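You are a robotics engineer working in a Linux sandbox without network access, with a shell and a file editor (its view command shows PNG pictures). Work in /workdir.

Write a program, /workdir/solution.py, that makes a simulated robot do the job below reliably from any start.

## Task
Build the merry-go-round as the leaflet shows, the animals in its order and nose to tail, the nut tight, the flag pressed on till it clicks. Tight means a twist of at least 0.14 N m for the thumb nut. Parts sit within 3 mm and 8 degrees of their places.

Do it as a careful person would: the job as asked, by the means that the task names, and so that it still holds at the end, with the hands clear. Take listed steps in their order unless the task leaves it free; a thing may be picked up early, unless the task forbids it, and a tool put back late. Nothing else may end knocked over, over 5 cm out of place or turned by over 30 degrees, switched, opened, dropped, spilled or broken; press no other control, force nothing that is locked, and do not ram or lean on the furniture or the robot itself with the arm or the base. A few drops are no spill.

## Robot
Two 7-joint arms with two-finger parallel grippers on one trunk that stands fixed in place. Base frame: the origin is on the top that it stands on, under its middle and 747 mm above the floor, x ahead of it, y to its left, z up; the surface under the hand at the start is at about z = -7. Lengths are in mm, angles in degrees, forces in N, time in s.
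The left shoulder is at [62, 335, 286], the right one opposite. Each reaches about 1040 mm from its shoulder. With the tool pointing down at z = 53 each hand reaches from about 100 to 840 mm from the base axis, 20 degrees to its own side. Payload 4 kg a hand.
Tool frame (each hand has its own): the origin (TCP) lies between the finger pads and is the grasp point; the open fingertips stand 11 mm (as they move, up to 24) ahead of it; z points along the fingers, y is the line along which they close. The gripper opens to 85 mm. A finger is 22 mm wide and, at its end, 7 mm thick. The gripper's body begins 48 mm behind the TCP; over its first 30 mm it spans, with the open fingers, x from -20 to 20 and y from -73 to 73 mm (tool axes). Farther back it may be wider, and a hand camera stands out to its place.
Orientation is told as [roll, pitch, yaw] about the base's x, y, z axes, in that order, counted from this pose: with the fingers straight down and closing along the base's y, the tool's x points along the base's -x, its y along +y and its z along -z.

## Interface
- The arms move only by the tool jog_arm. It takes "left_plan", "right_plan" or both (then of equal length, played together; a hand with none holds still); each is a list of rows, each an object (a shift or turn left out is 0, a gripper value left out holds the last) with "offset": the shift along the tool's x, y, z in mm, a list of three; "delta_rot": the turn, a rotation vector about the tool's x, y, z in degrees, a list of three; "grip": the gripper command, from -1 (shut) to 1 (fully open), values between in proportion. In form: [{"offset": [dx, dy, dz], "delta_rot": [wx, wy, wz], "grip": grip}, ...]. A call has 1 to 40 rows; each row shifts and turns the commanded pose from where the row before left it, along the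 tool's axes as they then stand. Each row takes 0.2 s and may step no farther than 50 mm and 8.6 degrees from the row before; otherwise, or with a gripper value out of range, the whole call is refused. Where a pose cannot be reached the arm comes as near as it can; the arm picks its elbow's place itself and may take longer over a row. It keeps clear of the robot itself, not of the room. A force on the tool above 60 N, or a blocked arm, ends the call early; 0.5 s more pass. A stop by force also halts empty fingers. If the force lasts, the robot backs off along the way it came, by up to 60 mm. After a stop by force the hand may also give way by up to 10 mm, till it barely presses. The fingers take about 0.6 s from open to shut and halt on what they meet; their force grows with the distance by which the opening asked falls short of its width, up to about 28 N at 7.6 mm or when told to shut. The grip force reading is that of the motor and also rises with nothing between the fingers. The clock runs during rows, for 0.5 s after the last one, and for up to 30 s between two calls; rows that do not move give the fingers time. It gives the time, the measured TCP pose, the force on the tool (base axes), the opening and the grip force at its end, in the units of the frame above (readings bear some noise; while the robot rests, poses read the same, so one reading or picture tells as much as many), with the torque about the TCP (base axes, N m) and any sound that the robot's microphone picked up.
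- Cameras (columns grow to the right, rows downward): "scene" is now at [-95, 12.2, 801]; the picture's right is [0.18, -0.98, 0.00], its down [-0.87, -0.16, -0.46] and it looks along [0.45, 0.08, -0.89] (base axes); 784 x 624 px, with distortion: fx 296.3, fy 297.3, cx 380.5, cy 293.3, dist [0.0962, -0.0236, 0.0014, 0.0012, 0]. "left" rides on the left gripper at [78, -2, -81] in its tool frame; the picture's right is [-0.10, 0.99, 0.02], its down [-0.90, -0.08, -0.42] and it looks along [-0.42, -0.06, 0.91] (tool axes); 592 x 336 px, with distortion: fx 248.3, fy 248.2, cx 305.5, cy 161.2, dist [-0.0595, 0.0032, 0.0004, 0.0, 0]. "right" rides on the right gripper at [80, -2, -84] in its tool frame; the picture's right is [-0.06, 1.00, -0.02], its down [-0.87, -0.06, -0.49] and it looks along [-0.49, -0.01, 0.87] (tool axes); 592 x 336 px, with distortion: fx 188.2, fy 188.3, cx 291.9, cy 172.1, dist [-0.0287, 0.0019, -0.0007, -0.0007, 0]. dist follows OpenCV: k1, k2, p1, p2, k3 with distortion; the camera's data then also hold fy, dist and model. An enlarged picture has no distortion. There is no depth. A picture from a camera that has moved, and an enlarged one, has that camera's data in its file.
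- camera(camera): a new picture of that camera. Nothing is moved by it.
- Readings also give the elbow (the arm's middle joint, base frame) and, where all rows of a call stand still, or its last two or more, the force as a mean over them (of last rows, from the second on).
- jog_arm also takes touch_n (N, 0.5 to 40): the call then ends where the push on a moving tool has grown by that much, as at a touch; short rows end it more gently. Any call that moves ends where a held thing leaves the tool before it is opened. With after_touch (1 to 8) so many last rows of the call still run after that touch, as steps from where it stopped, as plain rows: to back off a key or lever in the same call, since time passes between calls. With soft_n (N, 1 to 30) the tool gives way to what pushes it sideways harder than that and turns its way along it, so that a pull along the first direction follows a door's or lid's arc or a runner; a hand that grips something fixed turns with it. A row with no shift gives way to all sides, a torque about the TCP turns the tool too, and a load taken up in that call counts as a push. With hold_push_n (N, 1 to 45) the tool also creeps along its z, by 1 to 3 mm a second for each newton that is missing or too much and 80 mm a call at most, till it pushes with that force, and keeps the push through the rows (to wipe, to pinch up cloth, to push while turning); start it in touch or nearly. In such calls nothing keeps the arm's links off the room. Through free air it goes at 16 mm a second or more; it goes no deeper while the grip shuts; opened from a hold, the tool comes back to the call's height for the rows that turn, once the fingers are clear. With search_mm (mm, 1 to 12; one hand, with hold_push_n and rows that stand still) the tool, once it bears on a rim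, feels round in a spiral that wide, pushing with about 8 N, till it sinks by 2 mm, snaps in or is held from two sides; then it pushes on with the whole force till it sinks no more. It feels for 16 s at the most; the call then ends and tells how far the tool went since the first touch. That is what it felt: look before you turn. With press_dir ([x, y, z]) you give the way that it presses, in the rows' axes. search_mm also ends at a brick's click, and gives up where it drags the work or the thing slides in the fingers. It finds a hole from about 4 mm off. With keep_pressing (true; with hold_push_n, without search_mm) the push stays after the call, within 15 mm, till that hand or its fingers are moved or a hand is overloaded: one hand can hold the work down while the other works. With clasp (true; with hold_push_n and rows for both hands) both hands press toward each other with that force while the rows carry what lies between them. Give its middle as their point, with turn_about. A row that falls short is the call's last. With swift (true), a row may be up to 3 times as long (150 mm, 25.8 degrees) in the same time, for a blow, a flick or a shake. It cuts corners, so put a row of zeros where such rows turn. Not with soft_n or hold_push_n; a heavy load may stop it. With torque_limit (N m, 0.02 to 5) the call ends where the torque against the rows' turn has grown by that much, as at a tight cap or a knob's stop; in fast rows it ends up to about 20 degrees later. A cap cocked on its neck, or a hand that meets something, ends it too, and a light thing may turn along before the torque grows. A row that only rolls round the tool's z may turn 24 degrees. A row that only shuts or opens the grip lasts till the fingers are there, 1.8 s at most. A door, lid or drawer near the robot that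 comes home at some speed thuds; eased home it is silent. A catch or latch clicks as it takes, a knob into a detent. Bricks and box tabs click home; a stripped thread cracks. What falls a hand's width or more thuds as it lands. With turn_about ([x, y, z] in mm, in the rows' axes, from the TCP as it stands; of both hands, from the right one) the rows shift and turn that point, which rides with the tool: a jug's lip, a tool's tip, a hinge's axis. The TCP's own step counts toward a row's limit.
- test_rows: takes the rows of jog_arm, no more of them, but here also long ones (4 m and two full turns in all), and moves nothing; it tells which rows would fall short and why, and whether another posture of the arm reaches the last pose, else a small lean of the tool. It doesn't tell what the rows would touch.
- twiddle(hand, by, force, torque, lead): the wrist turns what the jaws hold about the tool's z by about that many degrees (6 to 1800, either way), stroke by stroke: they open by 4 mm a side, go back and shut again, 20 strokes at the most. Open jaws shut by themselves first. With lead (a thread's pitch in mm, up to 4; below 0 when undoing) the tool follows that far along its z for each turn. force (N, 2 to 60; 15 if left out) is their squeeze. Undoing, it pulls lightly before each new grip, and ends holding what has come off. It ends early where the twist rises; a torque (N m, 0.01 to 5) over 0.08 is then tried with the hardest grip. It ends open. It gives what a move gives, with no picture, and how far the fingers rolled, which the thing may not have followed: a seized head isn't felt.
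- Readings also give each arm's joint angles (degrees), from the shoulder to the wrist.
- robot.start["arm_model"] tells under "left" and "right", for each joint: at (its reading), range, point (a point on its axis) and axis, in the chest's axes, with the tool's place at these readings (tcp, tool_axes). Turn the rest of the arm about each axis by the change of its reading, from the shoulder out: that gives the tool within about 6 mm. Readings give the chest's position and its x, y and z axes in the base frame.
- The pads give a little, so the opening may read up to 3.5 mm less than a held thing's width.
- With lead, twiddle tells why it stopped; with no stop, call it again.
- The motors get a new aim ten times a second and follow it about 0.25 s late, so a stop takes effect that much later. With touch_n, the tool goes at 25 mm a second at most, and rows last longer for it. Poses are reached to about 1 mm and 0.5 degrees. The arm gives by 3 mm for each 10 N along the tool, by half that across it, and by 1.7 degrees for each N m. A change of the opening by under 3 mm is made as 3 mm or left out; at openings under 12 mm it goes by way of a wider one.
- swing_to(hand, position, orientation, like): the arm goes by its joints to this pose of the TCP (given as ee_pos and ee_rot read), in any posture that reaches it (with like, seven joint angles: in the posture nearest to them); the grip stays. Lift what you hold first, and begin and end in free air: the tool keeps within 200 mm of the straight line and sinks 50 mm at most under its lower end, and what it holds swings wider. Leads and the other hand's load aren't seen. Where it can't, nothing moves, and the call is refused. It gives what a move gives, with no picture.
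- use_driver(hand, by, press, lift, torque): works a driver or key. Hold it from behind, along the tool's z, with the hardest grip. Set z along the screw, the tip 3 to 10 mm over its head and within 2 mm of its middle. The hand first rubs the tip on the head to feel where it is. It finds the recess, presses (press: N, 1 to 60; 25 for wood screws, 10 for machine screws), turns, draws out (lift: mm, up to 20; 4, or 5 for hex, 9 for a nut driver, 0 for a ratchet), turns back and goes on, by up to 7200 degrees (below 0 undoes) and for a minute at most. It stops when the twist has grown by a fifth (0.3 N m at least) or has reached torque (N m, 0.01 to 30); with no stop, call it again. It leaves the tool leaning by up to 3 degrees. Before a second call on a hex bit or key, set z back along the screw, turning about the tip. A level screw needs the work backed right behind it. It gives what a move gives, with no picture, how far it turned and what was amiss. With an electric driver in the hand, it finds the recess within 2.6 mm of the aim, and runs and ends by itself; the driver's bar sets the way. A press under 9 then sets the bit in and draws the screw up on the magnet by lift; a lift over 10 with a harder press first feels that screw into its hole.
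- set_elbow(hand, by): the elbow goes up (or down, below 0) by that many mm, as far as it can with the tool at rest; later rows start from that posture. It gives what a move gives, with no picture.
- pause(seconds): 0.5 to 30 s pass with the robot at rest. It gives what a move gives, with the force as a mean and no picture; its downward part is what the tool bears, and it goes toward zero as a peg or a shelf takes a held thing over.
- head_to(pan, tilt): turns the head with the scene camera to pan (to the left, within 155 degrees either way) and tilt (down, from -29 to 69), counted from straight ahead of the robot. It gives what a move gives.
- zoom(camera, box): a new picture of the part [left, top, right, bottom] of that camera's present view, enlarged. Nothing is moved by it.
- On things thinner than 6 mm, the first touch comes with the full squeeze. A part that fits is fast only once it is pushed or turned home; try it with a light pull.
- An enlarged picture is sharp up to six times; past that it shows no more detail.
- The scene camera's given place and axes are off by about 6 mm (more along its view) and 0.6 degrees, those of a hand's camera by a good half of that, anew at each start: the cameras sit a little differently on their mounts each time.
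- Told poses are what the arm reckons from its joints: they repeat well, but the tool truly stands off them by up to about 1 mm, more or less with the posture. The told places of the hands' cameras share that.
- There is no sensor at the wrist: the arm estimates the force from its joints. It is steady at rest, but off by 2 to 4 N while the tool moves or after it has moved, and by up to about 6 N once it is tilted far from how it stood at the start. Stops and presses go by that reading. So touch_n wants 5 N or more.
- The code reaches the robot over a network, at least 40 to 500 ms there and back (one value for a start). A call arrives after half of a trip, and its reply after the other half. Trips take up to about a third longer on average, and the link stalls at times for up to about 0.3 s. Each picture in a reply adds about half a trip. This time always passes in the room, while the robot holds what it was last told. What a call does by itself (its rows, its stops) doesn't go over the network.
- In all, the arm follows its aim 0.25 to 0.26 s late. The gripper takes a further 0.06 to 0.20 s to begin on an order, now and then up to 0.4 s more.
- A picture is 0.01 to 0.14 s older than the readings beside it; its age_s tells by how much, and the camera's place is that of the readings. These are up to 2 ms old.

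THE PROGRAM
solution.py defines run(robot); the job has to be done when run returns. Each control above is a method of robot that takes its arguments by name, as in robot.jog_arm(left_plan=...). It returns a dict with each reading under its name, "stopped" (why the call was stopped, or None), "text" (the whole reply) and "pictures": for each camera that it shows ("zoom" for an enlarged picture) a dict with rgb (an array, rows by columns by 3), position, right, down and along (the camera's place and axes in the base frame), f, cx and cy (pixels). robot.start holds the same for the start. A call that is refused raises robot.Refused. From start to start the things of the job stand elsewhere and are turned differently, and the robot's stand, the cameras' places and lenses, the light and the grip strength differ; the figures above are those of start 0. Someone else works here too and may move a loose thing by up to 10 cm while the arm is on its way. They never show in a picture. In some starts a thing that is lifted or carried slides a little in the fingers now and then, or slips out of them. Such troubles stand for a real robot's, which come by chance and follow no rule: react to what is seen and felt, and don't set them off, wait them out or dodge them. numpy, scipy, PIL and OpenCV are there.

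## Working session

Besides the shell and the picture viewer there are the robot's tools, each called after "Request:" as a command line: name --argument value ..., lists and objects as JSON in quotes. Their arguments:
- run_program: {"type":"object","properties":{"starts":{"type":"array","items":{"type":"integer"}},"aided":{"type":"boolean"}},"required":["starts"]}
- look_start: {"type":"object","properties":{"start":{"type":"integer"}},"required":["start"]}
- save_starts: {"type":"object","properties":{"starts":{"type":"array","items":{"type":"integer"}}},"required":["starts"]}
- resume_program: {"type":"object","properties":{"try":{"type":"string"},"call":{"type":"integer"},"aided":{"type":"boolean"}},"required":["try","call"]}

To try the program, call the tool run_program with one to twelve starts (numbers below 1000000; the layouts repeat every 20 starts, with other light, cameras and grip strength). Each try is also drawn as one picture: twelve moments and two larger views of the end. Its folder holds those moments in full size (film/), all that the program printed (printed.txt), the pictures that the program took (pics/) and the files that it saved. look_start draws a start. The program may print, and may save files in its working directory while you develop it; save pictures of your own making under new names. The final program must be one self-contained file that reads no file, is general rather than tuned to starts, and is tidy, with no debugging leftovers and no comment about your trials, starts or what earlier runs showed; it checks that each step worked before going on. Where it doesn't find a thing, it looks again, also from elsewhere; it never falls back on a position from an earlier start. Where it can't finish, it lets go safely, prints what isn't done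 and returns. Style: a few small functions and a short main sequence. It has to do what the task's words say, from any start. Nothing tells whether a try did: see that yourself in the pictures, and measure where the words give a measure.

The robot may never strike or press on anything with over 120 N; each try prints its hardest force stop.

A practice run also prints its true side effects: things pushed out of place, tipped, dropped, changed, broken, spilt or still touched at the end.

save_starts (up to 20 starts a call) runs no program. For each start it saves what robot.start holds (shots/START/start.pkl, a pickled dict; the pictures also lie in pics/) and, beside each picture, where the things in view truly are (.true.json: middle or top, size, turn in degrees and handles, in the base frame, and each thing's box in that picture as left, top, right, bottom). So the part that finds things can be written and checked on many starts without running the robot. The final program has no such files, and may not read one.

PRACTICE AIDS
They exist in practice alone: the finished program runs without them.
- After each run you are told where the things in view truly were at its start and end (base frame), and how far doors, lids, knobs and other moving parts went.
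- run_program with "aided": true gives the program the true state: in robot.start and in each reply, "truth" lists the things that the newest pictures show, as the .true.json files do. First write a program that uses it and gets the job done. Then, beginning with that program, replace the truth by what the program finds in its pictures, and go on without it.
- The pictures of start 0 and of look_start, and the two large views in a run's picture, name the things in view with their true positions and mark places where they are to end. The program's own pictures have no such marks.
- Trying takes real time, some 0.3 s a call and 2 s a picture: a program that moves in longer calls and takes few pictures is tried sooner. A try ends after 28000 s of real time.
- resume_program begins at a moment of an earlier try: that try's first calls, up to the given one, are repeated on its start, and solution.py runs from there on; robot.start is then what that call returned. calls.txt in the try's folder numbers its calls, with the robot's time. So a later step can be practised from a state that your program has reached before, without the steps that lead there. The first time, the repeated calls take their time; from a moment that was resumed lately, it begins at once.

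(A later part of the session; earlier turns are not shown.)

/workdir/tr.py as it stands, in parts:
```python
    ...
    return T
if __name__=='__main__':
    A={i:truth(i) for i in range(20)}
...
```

```bash
cd /workdir; ls runs/003_start3 runs/003_start3/pics; cat runs/003_start3/calls.txt | head -30; head -c 3500 runs/003_start3/printed.txt; grep -n "position'" runs/003_start3/printed.txt | tail -2 | cut -c1-700
```

```text
runs/003_start3:
calls.txt
film
film.png
pics
printed.txt
solution.py

runs/003_start3/pics:
000_left.json
000_left.png
000_right.json
000_right.png
000_scene.json
000_scene.png
001_zoom.json
001_zoom.png
002_zoom.json
002_zoom.png
003_zoom.json
003_zoom.png
004_zoom.json
004_zoom.png
005_zoom.json
005_zoom.png
006_zoom.json
006_zoom.png
007_zoom.json
007_zoom.png
008_zoom.json
008_zoom.png
009_zoom.json
009_zoom.png
010_zoom.json
010_zoom.png
011_zoom.json
011_zoom.png
012_zoom.json
012_zoom.png
013_zoom.json
013_zoom.png
014_zoom.json
014_zoom.png
015_zoom.json
015_zoom.png
016_left.json
016_left.png
1 0.1 s zoom
2 0.2 s zoom
3 0.3 s zoom
4 0.4 s zoom
5 0.5 s zoom
6 0.6 s zoom
7 0.7 s zoom
8 0.8 s zoom
9 0.9 s zoom
10 1.0 s zoom
11 1.1 s zoom
12 1.2 s zoom
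13 1.3 s zoom
14 1.4 s zoom
15 1.5 s zoom
16 1.6 s camera
17 2.4 s jog_arm
18 2.5 s test_rows
19 3.5 s pause
[{'name': 'merry-go-round base', 'centre': [239.0, 60.0, 66.0], 'size': [144.0, 144.0, 149.0], 'yaw': -92.0, 'tilt': 0, 'foot_top_z': [-8.0, 141.0]}, {'name': 'round deck', 'centre': [305.0, 442.0, 13.0], 'size': [133.0, 133.0, 26.0], 'yaw': 15.0, 'tilt': 0, 'foot_top_z': [0.0, 26.0]}]
2.07 times; it has an f, cx and cy of its own {'position': array([-116. ,    6.5, 1044.3]), 'right': array([-0.0121, -0.9999,  0.    ]), 'down': array([-0.9349,  0.0113, -0.3546]), 'along': array([ 0.3546, -0.0043, -0.935 ]), 'f': 1742.6, 'cx': 455.3, 'cy': 659.6, 'age_s': 0.107, 'rgb': (630, 784, 3)} dict_keys(['stopped', 'text', '2.07 times; it has an f, cx and cy of its own', 'truth', 'pictures'])
5.44 times; it has an f, cx and cy of its own {'position': array([-116. ,    6.5, 1044.3]), 'right': array([-0.0121, -0.9999,  0.    ]), 'down': array([-0.9349,  0.0113, -0.3546]), 'along': array([ 0.3546, -0.0043, -0.935 ]), 'f': 4581.8, 'cx': 1139.6, 'cy': 1733.2, 'age_s': 0.127, 'rgb': (630, 784, 3)} dict_keys(['stopped', 'text', '5.44 times; it has an f, cx and cy of its own', 'truth', 'pictures'])
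5.43 times; it has an f, cx and cy of its own {'position': array([-116. ,    6.5, 1044.3]), 'right': array([-0.0121, -0.9999,  0.    ]), 'down': array([-0.9349,  0.0113, -0.3546]), 'along': array([ 0.3546, -0.0043, -0.935 ]), 'f': 4566.4, 'cx': 383.1, 'cy': 1677.3, 'age_s': 0.126, 'rgb': (630, 784, 3)} dict_keys(['stopped', 'text', '5.43 times; it has an f, cx and cy of its own', 'truth', 'pictures'])
5.25 times; it has an f, cx and cy of its own {'position': array([-116. ,    6.5, 1044.3]), 'right': array([-0.0121, -0.9999,  0.    ]), 'down': array([-0.9349,  0.0113, -0.3546]), 'along': array([ 0.3546, -0.0043, -0.935 ]), 'f': 4417.3, 'cx': 57.1, 'cy': 1606.6, 'age_s': 0.136, 'rgb': (630, 784, 3)} dict_keys(['stopped', 'text', '5.25 times; it has an f, cx and cy of its own', 'truth', 'pictures'])
5.63 times; it has an f, cx and cy of its own {'position': array([-116. ,    6.5, 1044.3]), 'right': array([-0.0121, -0.9999,  0.    ]), 'down': array([-0.9349,  0.0113, -0.3546]), 'along': array([ 0.3546, -0.0043, -0.935 ]), 'f': 4739.7, 'cx': 1153.2, 'cy': 1436.8, 'age_s': 0.136, 'rgb': (630, 784, 3)} dict_keys(['stopped', 'text', '5.63 times; it has an f, cx and cy of its own', 'truth', 'pictures'])
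5.61 times; it has an f, cx and cy of its own {'position': array([-116. ,    6.5, 1044.3]), 'right': array([-0.0121, -0.9999,  0.    ]), 'down': array([-0.9349,  0.0113, -0.3546]), 'along': array([ 0.3546, -0.0043, -0.935 ]), 'f': 4723.1, 'cx': 425.0, 'cy': 1351.3, 'age_s': 0.122, 'rgb': (630, 784, 3)} dict_keys(['stopped', 'text', '5.61 times; it has an f, cx and cy of its own', 'truth', 'pictures'])
5.24 times; it has an f, cx and cy of its own {'position': array([-116. ,    6.5, 1044.3]), 'right': array([-0.0121, -0.9999,  0.    ]), 'down': array([-0.9349,  0.0113, -0.3546]), 'along': array([ 0.3546, -0.0043, -0.935 ]), 'f': 4410.1, 'cx': 83.0, 'cy': 1230.2, 'age_s': 0.122, 'rgb': (630, 784, 3)} dict_keys(['stopped', 'text', '5.24 times; it has an f, cx and cy of its own', 'truth', 'pictures'])
4.04 times; it has an f, cx and cy of its own {'position': array([-116. ,    6.5, 1044.3]), 'right': array([-0.0121, -0.9999,  0.    ]), 'down': array([-0.9349,  0.0113, -0.3546]), 'along': array([ 0.3546, -0.0043, -0.935 ]), 'f': 3397.1, 'cx': 807.5, 'cy': 840.0, 'age_s': 0.131, 'rgb': (630, 784, 3)} dict_keys(['stopped', 'text', '4.04 times; it has an f, cx and cy of its own33:chest axes: [[1.0, 0.0, 0.0], [0.0, 1.0, 0.0], [0.0, 0.0, 1.0]] dict_keys(['stopped', 'text', 'time_s', 'left_ee_pos', 'left_ee_rot', 'left_contact_force', 'left_moment', 'left_gripper_width', 'left_finger_force', 'left_joint angles', 'left_elbow', 'right_ee_pos', 'right_ee_rot', 'right_contact_force', 'right_moment', 'right_gripper_width', 'right_finger_force', 'right_joint angles', 'right_elbow', "left joints allow a turn about the tool's z of", 'chest position', 'chest axes', 'truth', 'pictures']) dict_keys([])
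55:chest axes: [[1.0, 0.0, 0.0], [0.0, 1.0, 0.0], [0.0, 0.0, 1.0]] dict_keys(['stopped', 'text', 'time_s', 'left_ee_pos', 'left_ee_rot', 'left_contact_force', 'left_mean force', 'left_moment', 'left_gripper_width', 'left_finger_force', 'left_joint angles', 'left_elbow', 'right_ee_pos', 'right_ee_rot', 'right_contact_force', 'right_mean force', 'right_moment', 'right_gripper_width', 'right_finger_force', 'right_joint angles', 'right_elbow', 'chest position', 'chest axes', 'truth', 'pictures'])
```

View /workdir/runs/003_start3/film.png

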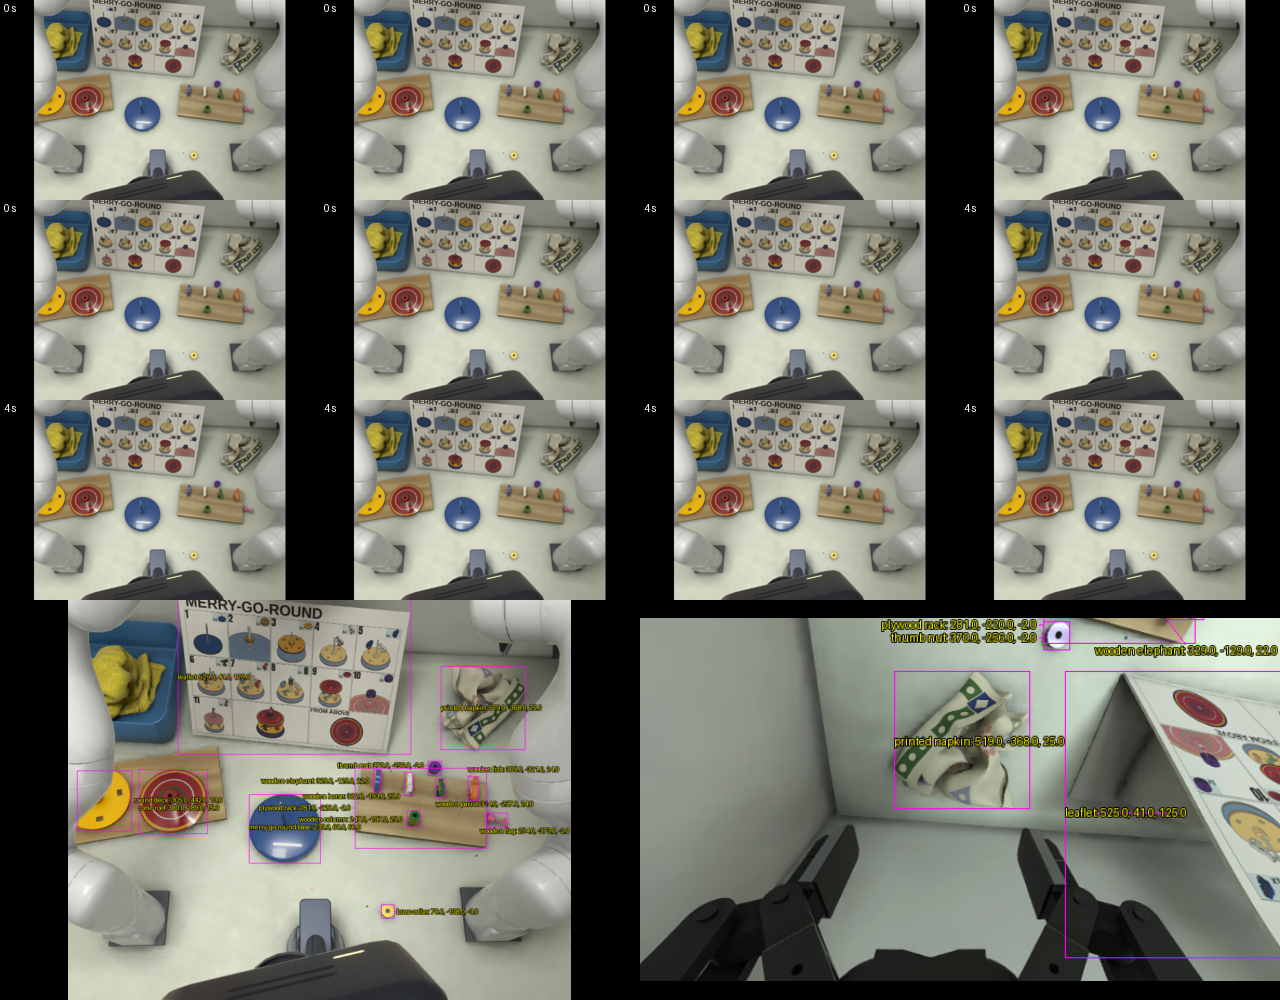

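```bash
cd /workdir; cat > mont.py <<'E'
import sys,cv2,numpy as np,os
def mont(files,out,cols=2,w=None,label=True):
    ims=[cv2.imread(f) if isinstance(f,str) else f.copy() for f in files]
    if w: ims=[cv2.resize(i,(w,int(i.shape[0]*w/i.shape[1])),interpolation=cv2.INTER_AREA) for i in ims]
    H=max(i.shape[0] for i in ims);W=max(i.shape[1] for i in ims)
    o=np.zeros((H*((len(ims)+cols-1)//cols),W*cols,3),np.uint8)
    for k,i in enumerate(ims):
        if label and isinstance(files[k],str): cv2.putText(i,os.path.basename(files[k])[:-4],(3,14),0,0.5,(0,0,255),1)
        o[k//cols*H:k//cols*H+i.shape[0],k%cols*W:k%cols*W+i.shape[1]]=i
    cv2.imwrite(out,o)
if __name__=='__main__':
    mont(sys.argv[4:],sys.argv[1],int(sys.argv[2]),int(sys.argv[3]) or None)
E
P=runs/003_start3/pics; python3 mont.py v/a.png 2 0 $P/00{2,3,4,5}_zoom.png;  python3 mont.py v/b.png 2 0 $P/00{6,7,8,9}_zoom.png; grep -o "'f'.*rgb[^}]*}" runs/003_start3/printed.txt | tail -2
```

```text
'f': 778.8, 'cx': 290.8, 'cy': 449.7, 'age_s': 0.114, 'rgb': (335, 592, 3)}
'f': 232.7, 'cx': 304.0, 'cy': 158.3, 'age_s': 0.114, 'rgb': (335, 592, 3)}
```

View /workdir/v/a.png

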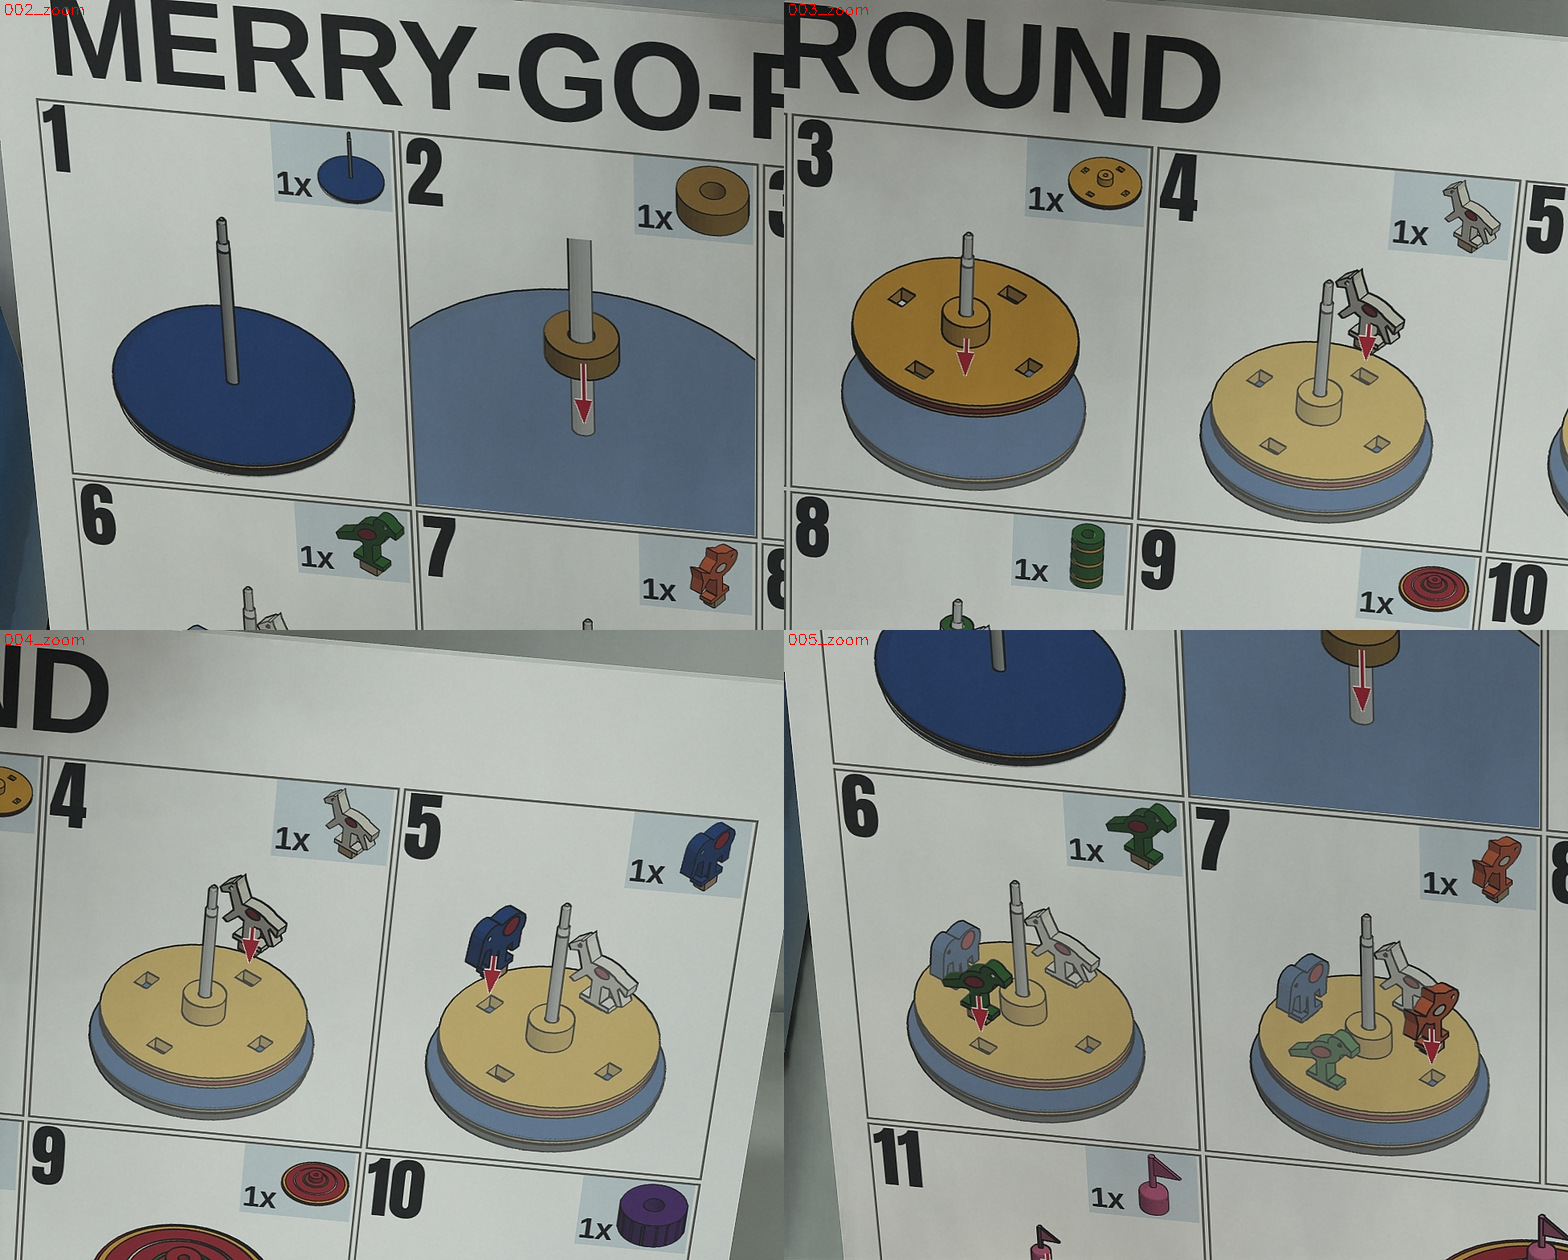

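View /workdir/v/b.png

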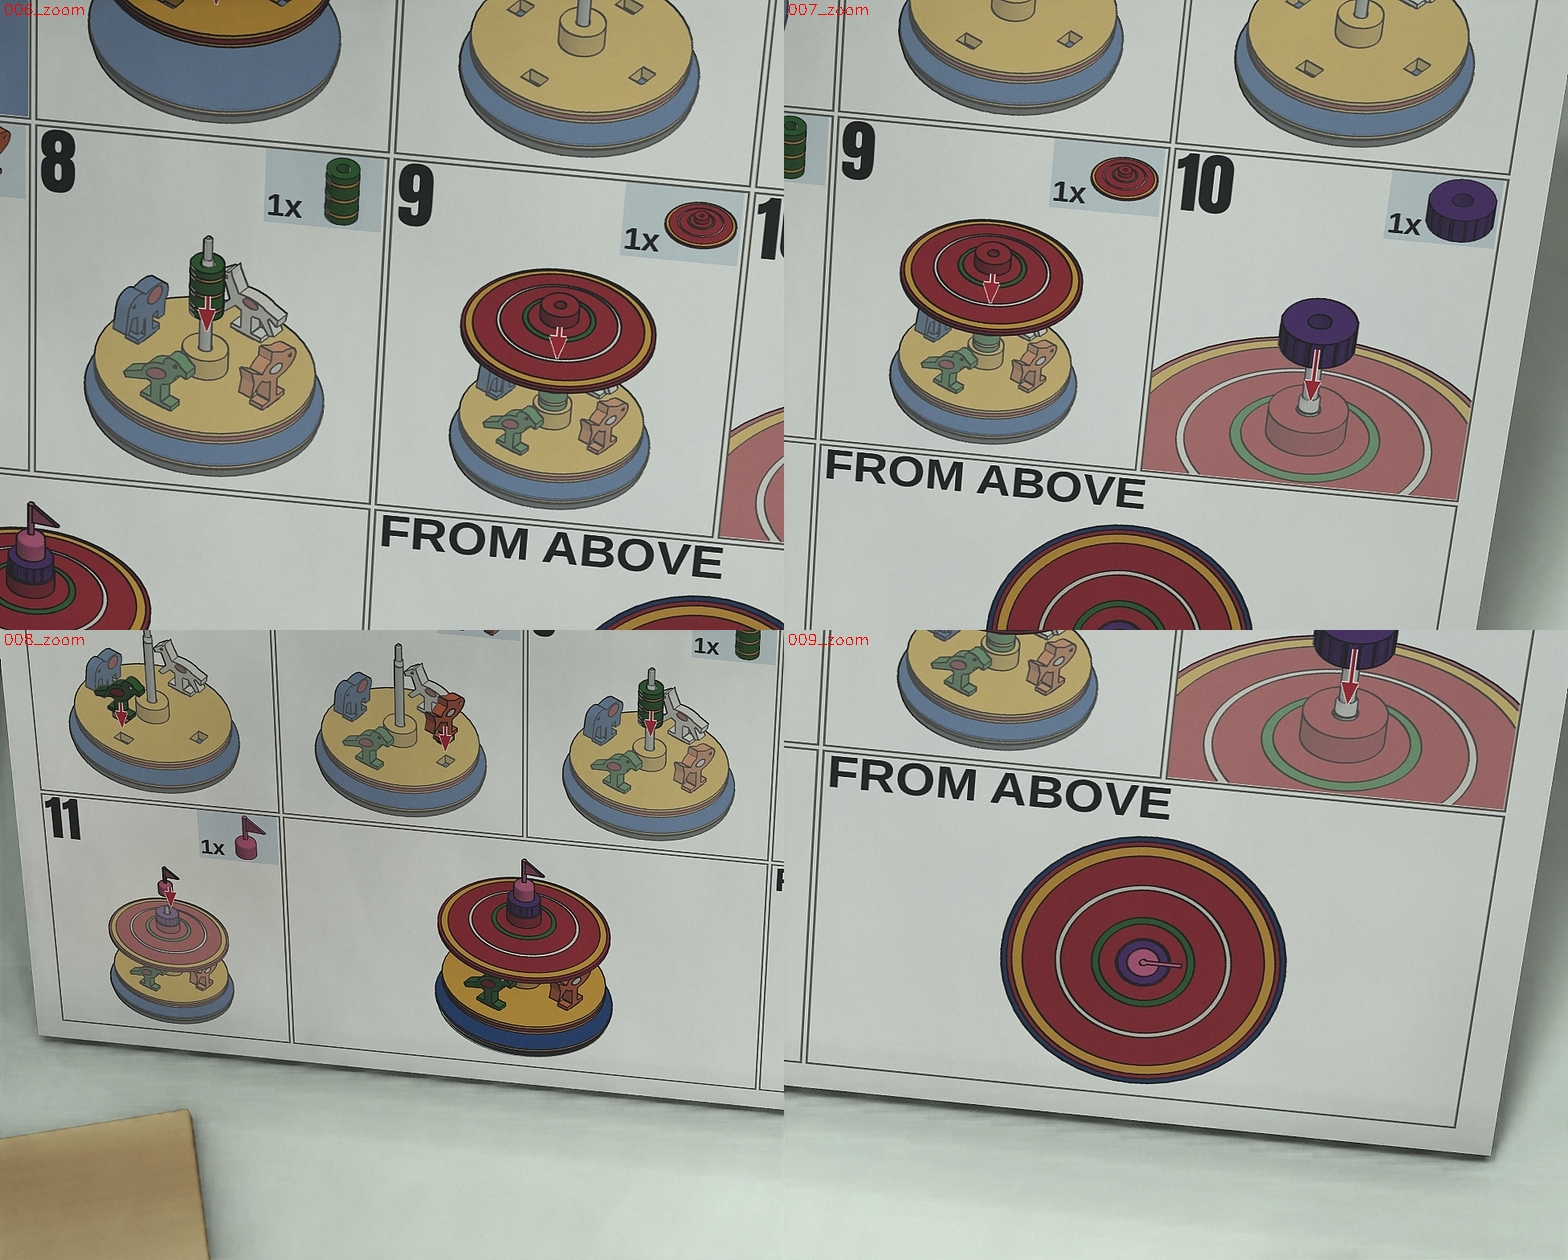

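```bash
cd /workdir; P=runs/003_start3/pics; python3 mont.py v/a.png 2 0 $P/01{0,1,2,3}_zoom.png; cat $P/014_zoom.json $P/015_zoom.json $P/016_left.json
```

```text
{"position": [462.6, 39.7, 421.7], "right": [-0.0458, 0.998, -0.044], "down": [0.9056, 0.06, 0.4199], "along": [0.4218, -0.0206, -0.9065], "f": 778.8, "cx": 290.8, "cy": 449.7, "age_s": 0.114}{"position": [462.6, 39.7, 421.7], "right": [-0.0458, 0.998, -0.044], "down": [0.9056, 0.06, 0.4199], "along": [0.4218, -0.0207, -0.9065], "f": 232.7, "cx": 304.0, "cy": 158.3, "age_s": 0.114}{"position": [462.6, 39.7, 421.7], "right": [-0.0458, 0.998, -0.044], "down": [0.9056, 0.06, 0.4199], "along": [0.4218, -0.0206, -0.9065], "f": 289.5, "cx": 298.0, "cy": 162.7, "fy": 289.3, "dist": [-0.0502, -0.0177, -0.0006, 0.0007, 0], "model": "radial", "age_s": 0.114}
```

View /workdir/v/a.png

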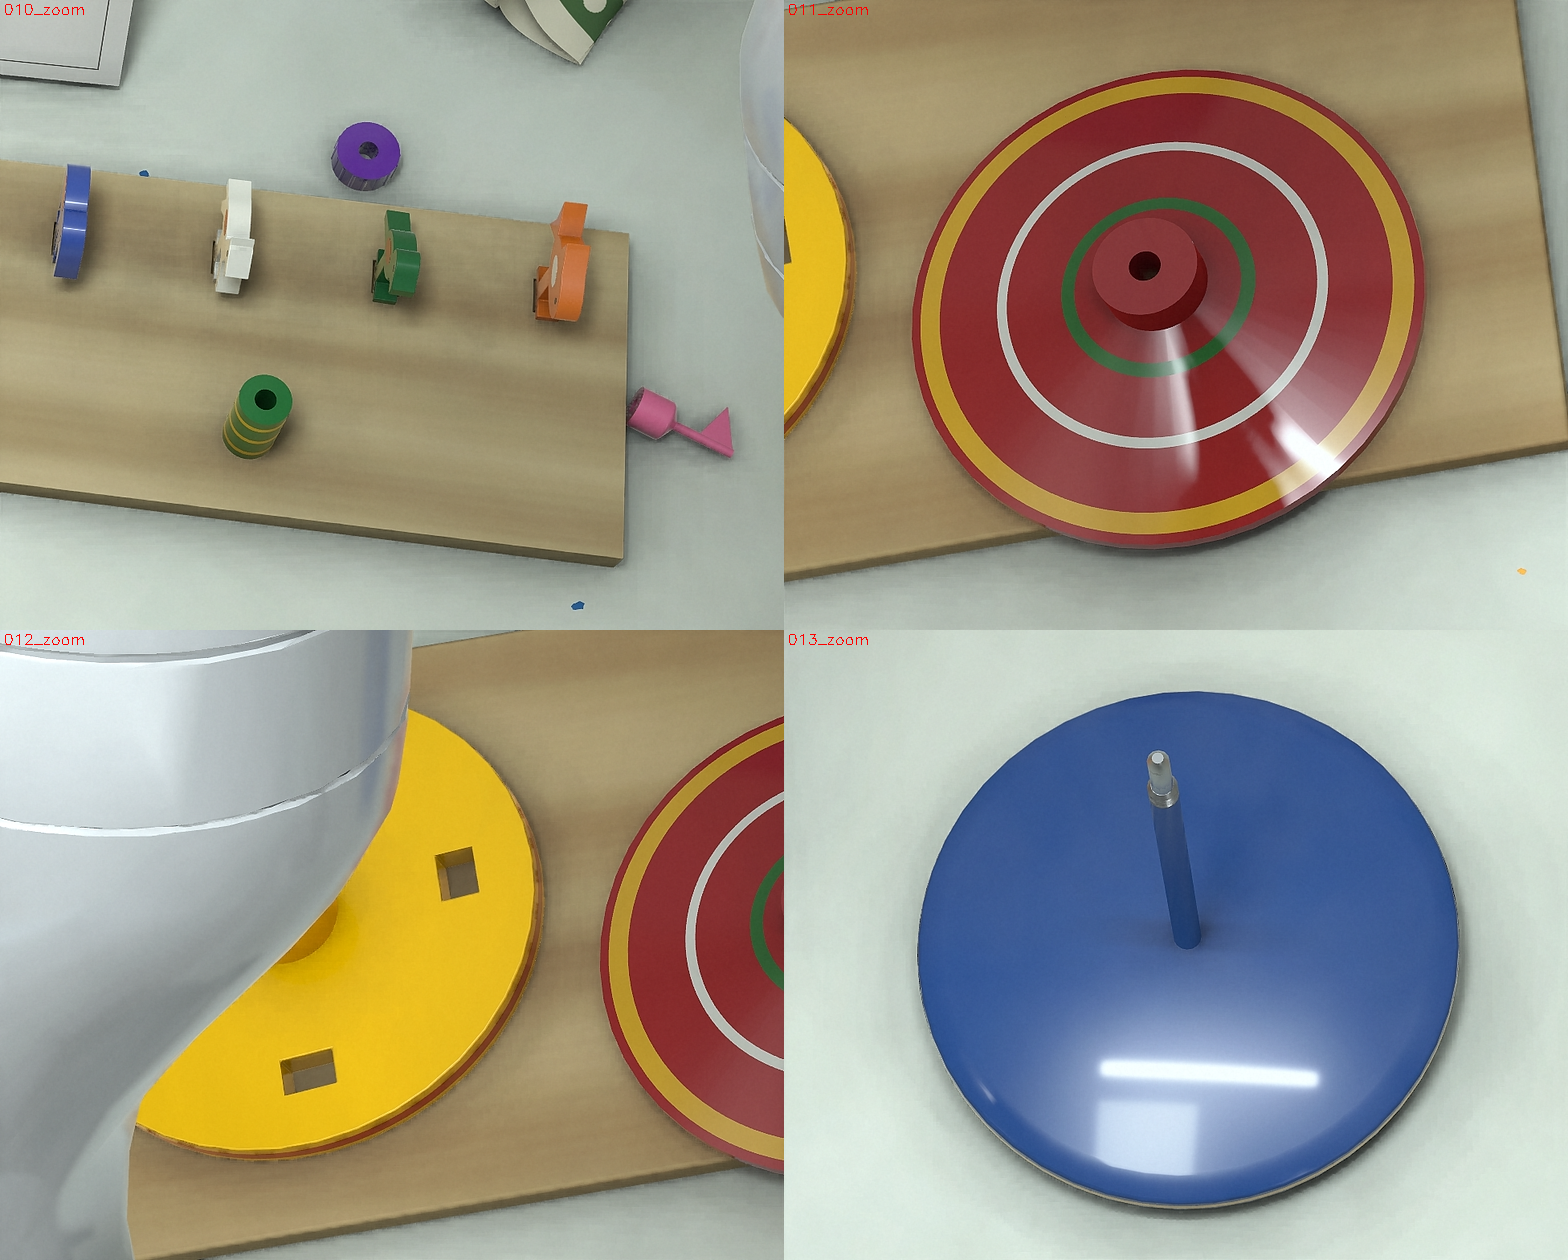

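```bash
cd /workdir; cat > t2.py <<'E'
import pickle,numpy as np
from scipy.spatial.transform import Rotation as Ro
np.set_printoptions(precision=2,suppress=True,linewidth=200)
for i in (0,5):
  d=pickle.load(open(f'shots/{i}/start.pkl','rb'))
  for h in ('left','right'):
    m=d['arm_model'][h]
    R=np.eye(3);t=np.zeros(3)
    for k in range(7):
        p=np.array(m['point'][k]);a=np.array(m['axis'][k])
        print(h,k,R@p+t,R@a)
        r=Ro.from_rotvec(a/np.linalg.norm(a)*np.radians(-m['at'][k])).as_matrix()
        t=t+R@(p-r@p);R=R@r
    print(R@np.array(m['tcp'])+t,(R@np.array(m['tool_axes']).T).round(2).tolist())
for i in range(20):
  d=pickle.load(open(f'shots/{i}/start.pkl','rb'))
  print(np.round(d['left_joint angles']),np.round(d['right_joint angles']))
E
python3 t2.py | awk 'NR<=16 || NR>32'
```

```text
left 0 [  60.   330.  -128.3] [ 0.  0. -1.]
left 1 [ 60.01 335.33   0.  ] [0. 1. 0.]
left 2 [ 60.01 341.75 210.46] [0. 0. 1.]
left 3 [ 60.01 335.38 420.8 ] [0. 1. 0.]
left 4 [ 60.04 328.99 629.25] [-0. -0.  1.]
left 5 [ 59.96 328.85 735.14] [0. 1. 0.]
left 6 [ 59.93 328.62 902.64] [-0. -0.  1.]
[  59.92  328.62 1044.64] [[-1.0, -0.0, -0.0], [0.0, -1.0, -0.0], [-0.0, -0.0, 1.0]]
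right 0 [  60.  -330.  -128.3] [0. 0. 1.]
right 1 [  60.01 -335.37    0.  ] [0. 1. 0.]
right 2 [  60.01 -341.76  210.44] [-0.  0. -1.]
right 3 [  60.06 -335.42  420.8 ] [0. 1. 0.]
right 4 [  60.08 -329.    629.15] [-0. -0. -1.]
right 5 [  60.15 -328.85  735.13] [ 0.  1. -0.]
right 6 [  60.17 -328.71  902.53] [-0. -0. -1.]
[  60.25 -328.7  1044.63] [[-1.0, -0.0, 0.0], [0.0, -1.0, 0.0], [0.0, 0.0, 1.0]]
[ 23.  23. -14.  79.   6.  78. 143.] [  29.   34.   65.   84.  -31.   81. -143.]
[ 22.  26. -20.  81.   9.  75. 138.] [   7.   31.   48.   76.  -23.   83. -141.]
[ 41.  26. -12.  83.   5.  72. 127.] [  -1.   23.   40.   84.  -15.   78. -138.]
[ 24.  38. -17.  48.  10.  95. 143.] [  36.   31.   67.   95.  -30.   74. -143.]
[ 28.  13. -14.  87.   3.  80. 137.] [120. -31.  75. 104.  30.  86. 131.]
[ 18.  23. -20.  80.   8.  78. 142.] [-29.  27. -61.  85.  23.  82. 148.]
[ -0.  22. -40.  90.  15.  73. 139.] [ -7.  19. -43.  88.  13.  78. 143.]
[ 49.  28.  -4.  77.   2.  76. 128.] [ -12.   22.   30.   82.  -11.   78. -138.]
[ 30.  40.  -9.  48.   6.  92. 143.] [  39.   21.   78.   91.  -20.   85. -140.]
[ -8.  34. -45.  83.  24.  73. 141.] [-28.  17. -63.  89.  16.  83. 144.]
[ 14.  35. -29.  59.  16.  89. 142.] [  26.   32.   64.   82.  -28.   84. -142.]
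[ 43.  27. -10.  83.   5.  71. 127.] [  13.   21.   48.   93.  -16.   73. -142.]
[-11.  16. -40. 100.  11.  68. 148.] [-23.  31. -61.  82.  27.  83. 142.]
[ 19.  23. -21.  76.   8.  82. 141.] [-58.  32. -86.  98.  32.  81. 146.]
[ 10.  24. -32.  83.  13.  77. 138.] [  43.   23.   75.   89.  -22.   86. -147.]
[ 39.  48.  -2.  30.   1. 102. 140.] [  22.   15.   56.   95.  -12.   77. -144.]
[ 23.  11. -18.  89.   4.  80. 139.] [  36.   28.   69.   84.  -27.   85. -147.]
[-25.  30. -56.  92.  26.  72. 145.] [ 20.  23. -19.  71.   7.  87. 141.]
[  5.  22. -36.  83.  13.  79. 139.] [  49.   30.   80.   95.  -29.   81. -145.]
[ 34.  44.  -8.  46.   6.  90. 140.] [  26.   16.   59.  103.  -15.   69. -142.]
```

```bash
cd /workdir; python3 mont.py v/a.png 2 0 shots/{6,12,14,19}/pics/000_scene.png
```

```text
(no output)
```

View /workdir/v/a.png

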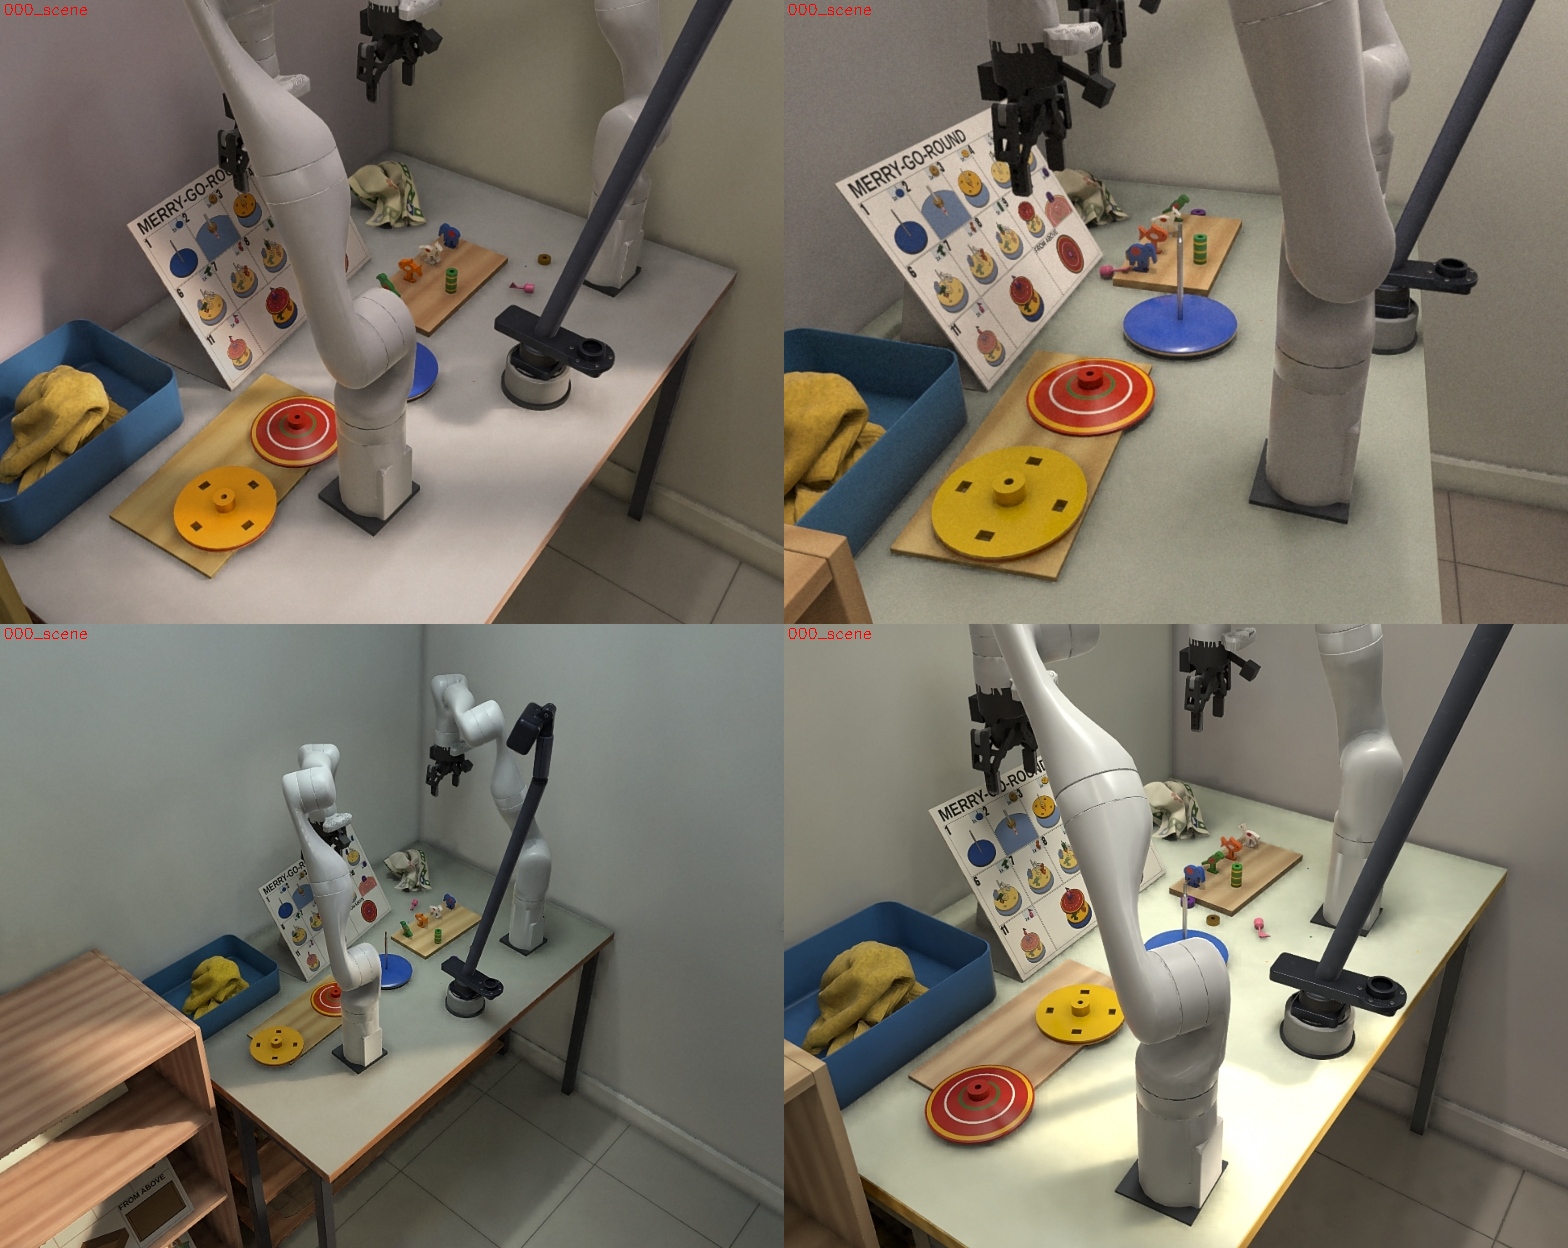

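```bash
mkdir -p /workdir/ex && cd /workdir && cat > ex/base.py <<'E'
import numpy as np, cv2, pickle, time
from scipy.spatial.transform import Rotation as Rot
np.set_printoptions(precision=1,suppress=True,linewidth=200)
DOWN=np.diag([-1.,1,-1])
def turn(axis,deg): return Rot.from_euler(axis,deg,degrees=True).as_matrix()
def axes(yaw,lean=0,side=0): return turn('z',yaw)@turn('x',side)@turn('y',-lean)@DOWN
def postures(side,p,R):
    sh=np.array([60,330*side,286.]); w=p-309.5*R[:,2]-sh; d=np.linalg.norm(w)
    a,b=420.8,314.3
    if not 245<d<730: return []
    q1=np.degrees(np.arctan2(w[1],w[0])); q4=180-np.degrees(np.arccos((a*a+b*b-d*d)/(2*a*b)))
    q2=np.degrees(np.arccos(w[2]/d)-np.arccos((a*a+d*d-b*b)/(2*a*d)))
    q5,q6,q7=Rot.from_matrix((turn('z',q1)@turn('y',q2+q4)).T@R@turn('z',180)).as_euler('ZYZ',degrees=True)
    out=[]
    for f in (0,1):
        q=np.array([-side*q1,q2,0,q4,side*(q5+180*f),q6*(1-2*f),side*(q7+180*f)])
        q=(q+180)%360-180
        if (abs(q)<[175,126,175,145,175,117,175]).all(): out.append(q)
    return out
LOG=[]
class Hand:
    def __init__(s,robot,name):
        s.robot,s.name,s.side=robot,name,1 if name=='left' else -1; s.note(robot.start); s.grip=1
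    def note(s,r):
        s.last=r; n=s.name
        s.p=np.array(r[n+'_ee_pos']); s.R=turn('xyz',r[n+'_ee_rot'])@DOWN; s.q=np.array(r[n+'_joint angles']); s.w=r[n+'_gripper_width']; s.F=np.array(r.get(n+'_mean force',r[n+'_contact_force']))
        return r
    def extra(s):
        return [l for l in s.last['text'].split('\n') if not l.startswith(('left_','right_','chest','head','left joints','right joints'))]
    def show(s,tag): print(tag,s.p,np.array(s.last[s.name+'_ee_rot']),'F',s.F,'w',s.w,'q',s.q.round().astype(int),s.extra())
    def rows(s,p,R=None,step=40,dstep=8):
        R=s.R if R is None else R
        rv=Rot.from_matrix(s.R.T@R).as_rotvec(degrees=True); d=np.array(p)-s.p
        n=max(1,int(np.ceil(max(np.linalg.norm(d)/step,np.linalg.norm(rv)/dstep))))
        return [{'offset':((s.R@Rot.from_rotvec(rv*k/n,degrees=True).as_matrix()).T@d/n).tolist(),'delta_rot':(rv/n).tolist()} for k in range(n)]
    def jog(s,rows,**k): return s.note(s.robot.jog_arm(**{s.name+'_plan':rows},**k))
    def move(s,p,R=None,step=40,**k): return s.jog(s.rows(p,R,step),**k)
    def open(s,mm): return s.jog([{'grip':max(-1,min(1,mm/42.5-1))}])
    def swing(s,p,R):
        qs=postures(s.side,np.array(p,float),R)
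        k={}
        if qs: k['like']=min(qs,key=lambda q:abs(q-s.q).max()).tolist()
        else: print('no posture')
        try: s.note(s.robot.swing_to(hand=s.name,position=list(map(float,p)),orientation=Rot.from_matrix(R@DOWN).as_euler('xyz',degrees=True).tolist(),**k))
        except s.robot.Refused as e: print('refused',e); return False
        return True
    def keep(s,pic,tag):
        pic=dict(pic,tag=tag,hand=s.name,p=s.p,R=s.R,w=s.w,q=s.q); LOG.append(pic); return pic
    def shot(s,tag=''):
        s.pic=s.keep(s.robot.camera(camera=s.name)['pictures'][s.name],tag); return s.pic
    def zoom(s,pt,rad,tag=''):
        c=s.robot.start['pictures'][s.name]; R0=turn('xyz',s.robot.start[s.name+'_ee_rot'])@DOWN
        loc=R0@(s.R.T@(np.array(pt)-s.p))+s.robot.start[s.name+'_ee_pos']-c['position']
        v=np.array([c['right'],c['down'],c['along']])@loc
        u=cv2.projectPoints(v[None],np.zeros(3),np.zeros(3),np.array([[c['f'],0,c['cx']],[0,c['fy'],c['cy']],[0,0,1]]),np.array(c['dist']))[0].ravel()
        h=max(28,rad*c['f']/v[2]); w=h*592/336
        box=[int(max(0,u[0]-w)),int(max(0,u[1]-h)),int(min(592,u[0]+w)),int(min(336,u[1]+h))]
        try: return s.keep(s.robot.zoom(camera=s.name,box=box)['pictures']['zoom'],tag)
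        except s.robot.Refused as e: print('zoom refused',box,e)
def dump(): pickle.dump(LOG,open('log.pkl','wb'))
E
cat > ex/e1.py <<'E'
def run(robot):
    t0=time.time()
    L,R=Hand(robot,'left'),Hand(robot,'right')
    T={t['name'].split()[-1]:np.array(t['centre']) for t in robot.start['truth']}
    L.swing([350,380,280],axes(0)); L.show('L')
    for p,y,l in (([380,-150,250],0,0),([380,-150,250],-90,0),([380,-150,250],-180,0),([380,-150,250],-270,0),([340,-120,150],0,0),([400,-100,200],20,30),([300,-200,180],120,30),([300,-200,160],-120,30)):
        R.swing(p,axes(y,l)); R.show('R'); R.shot('cal'); R.zoom(T['column']+[0,0,20],25,'col')
    print(time.time()-t0)
    for n in ('horse','elephant','parrot','fish'):
        R.swing(T[n]+[0,-10,65],axes(90,5)); R.show(n); R.zoom(T[n],42,n)
    for n in ('horse','elephant','parrot','fish'):
        R.swing(T[n]+[0,10,65],axes(-90,5)); R.show(n); R.zoom(T[n],42,n)
    R.move(R.p+[0,0,120])
    for n in ('flag','nut'):
      for y in (-90,-180,-270):
        R.swing(T[n]+[0,0,90],axes(y,0) if n=='nut' else turn('y',15)@axes(y,0)); R.show(n); R.zoom(T[n],32,n)
    R.move(R.p+[0,0,150])
    tip=T['base']+[0,0,75]
    for y in (0,-120,-240):
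        R.swing(tip+[0,0,50],axes(y,10)); R.show('tip'); R.zoom(tip-[0,0,10],25,'tip'); R.zoom(T['base']-[0,0,60],95,'base')
    R.swing([330,-100,260],axes(90,60)); R.show('obs')
    for y in (0,-90):
      L.swing([330,120,260],axes(y)); L.show('L')
      for w in (85,30,10):
        L.open(w); L.show('w'); R.zoom(L.p+[0,0,80],130,'grip'); LOG[-1]['other']=(L.p,L.R,L.w); L.shot('fing')
    print(time.time()-t0)
    dump()
E
cat ex/base.py ex/e1.py > solution.py
```

```text
(no output)
```

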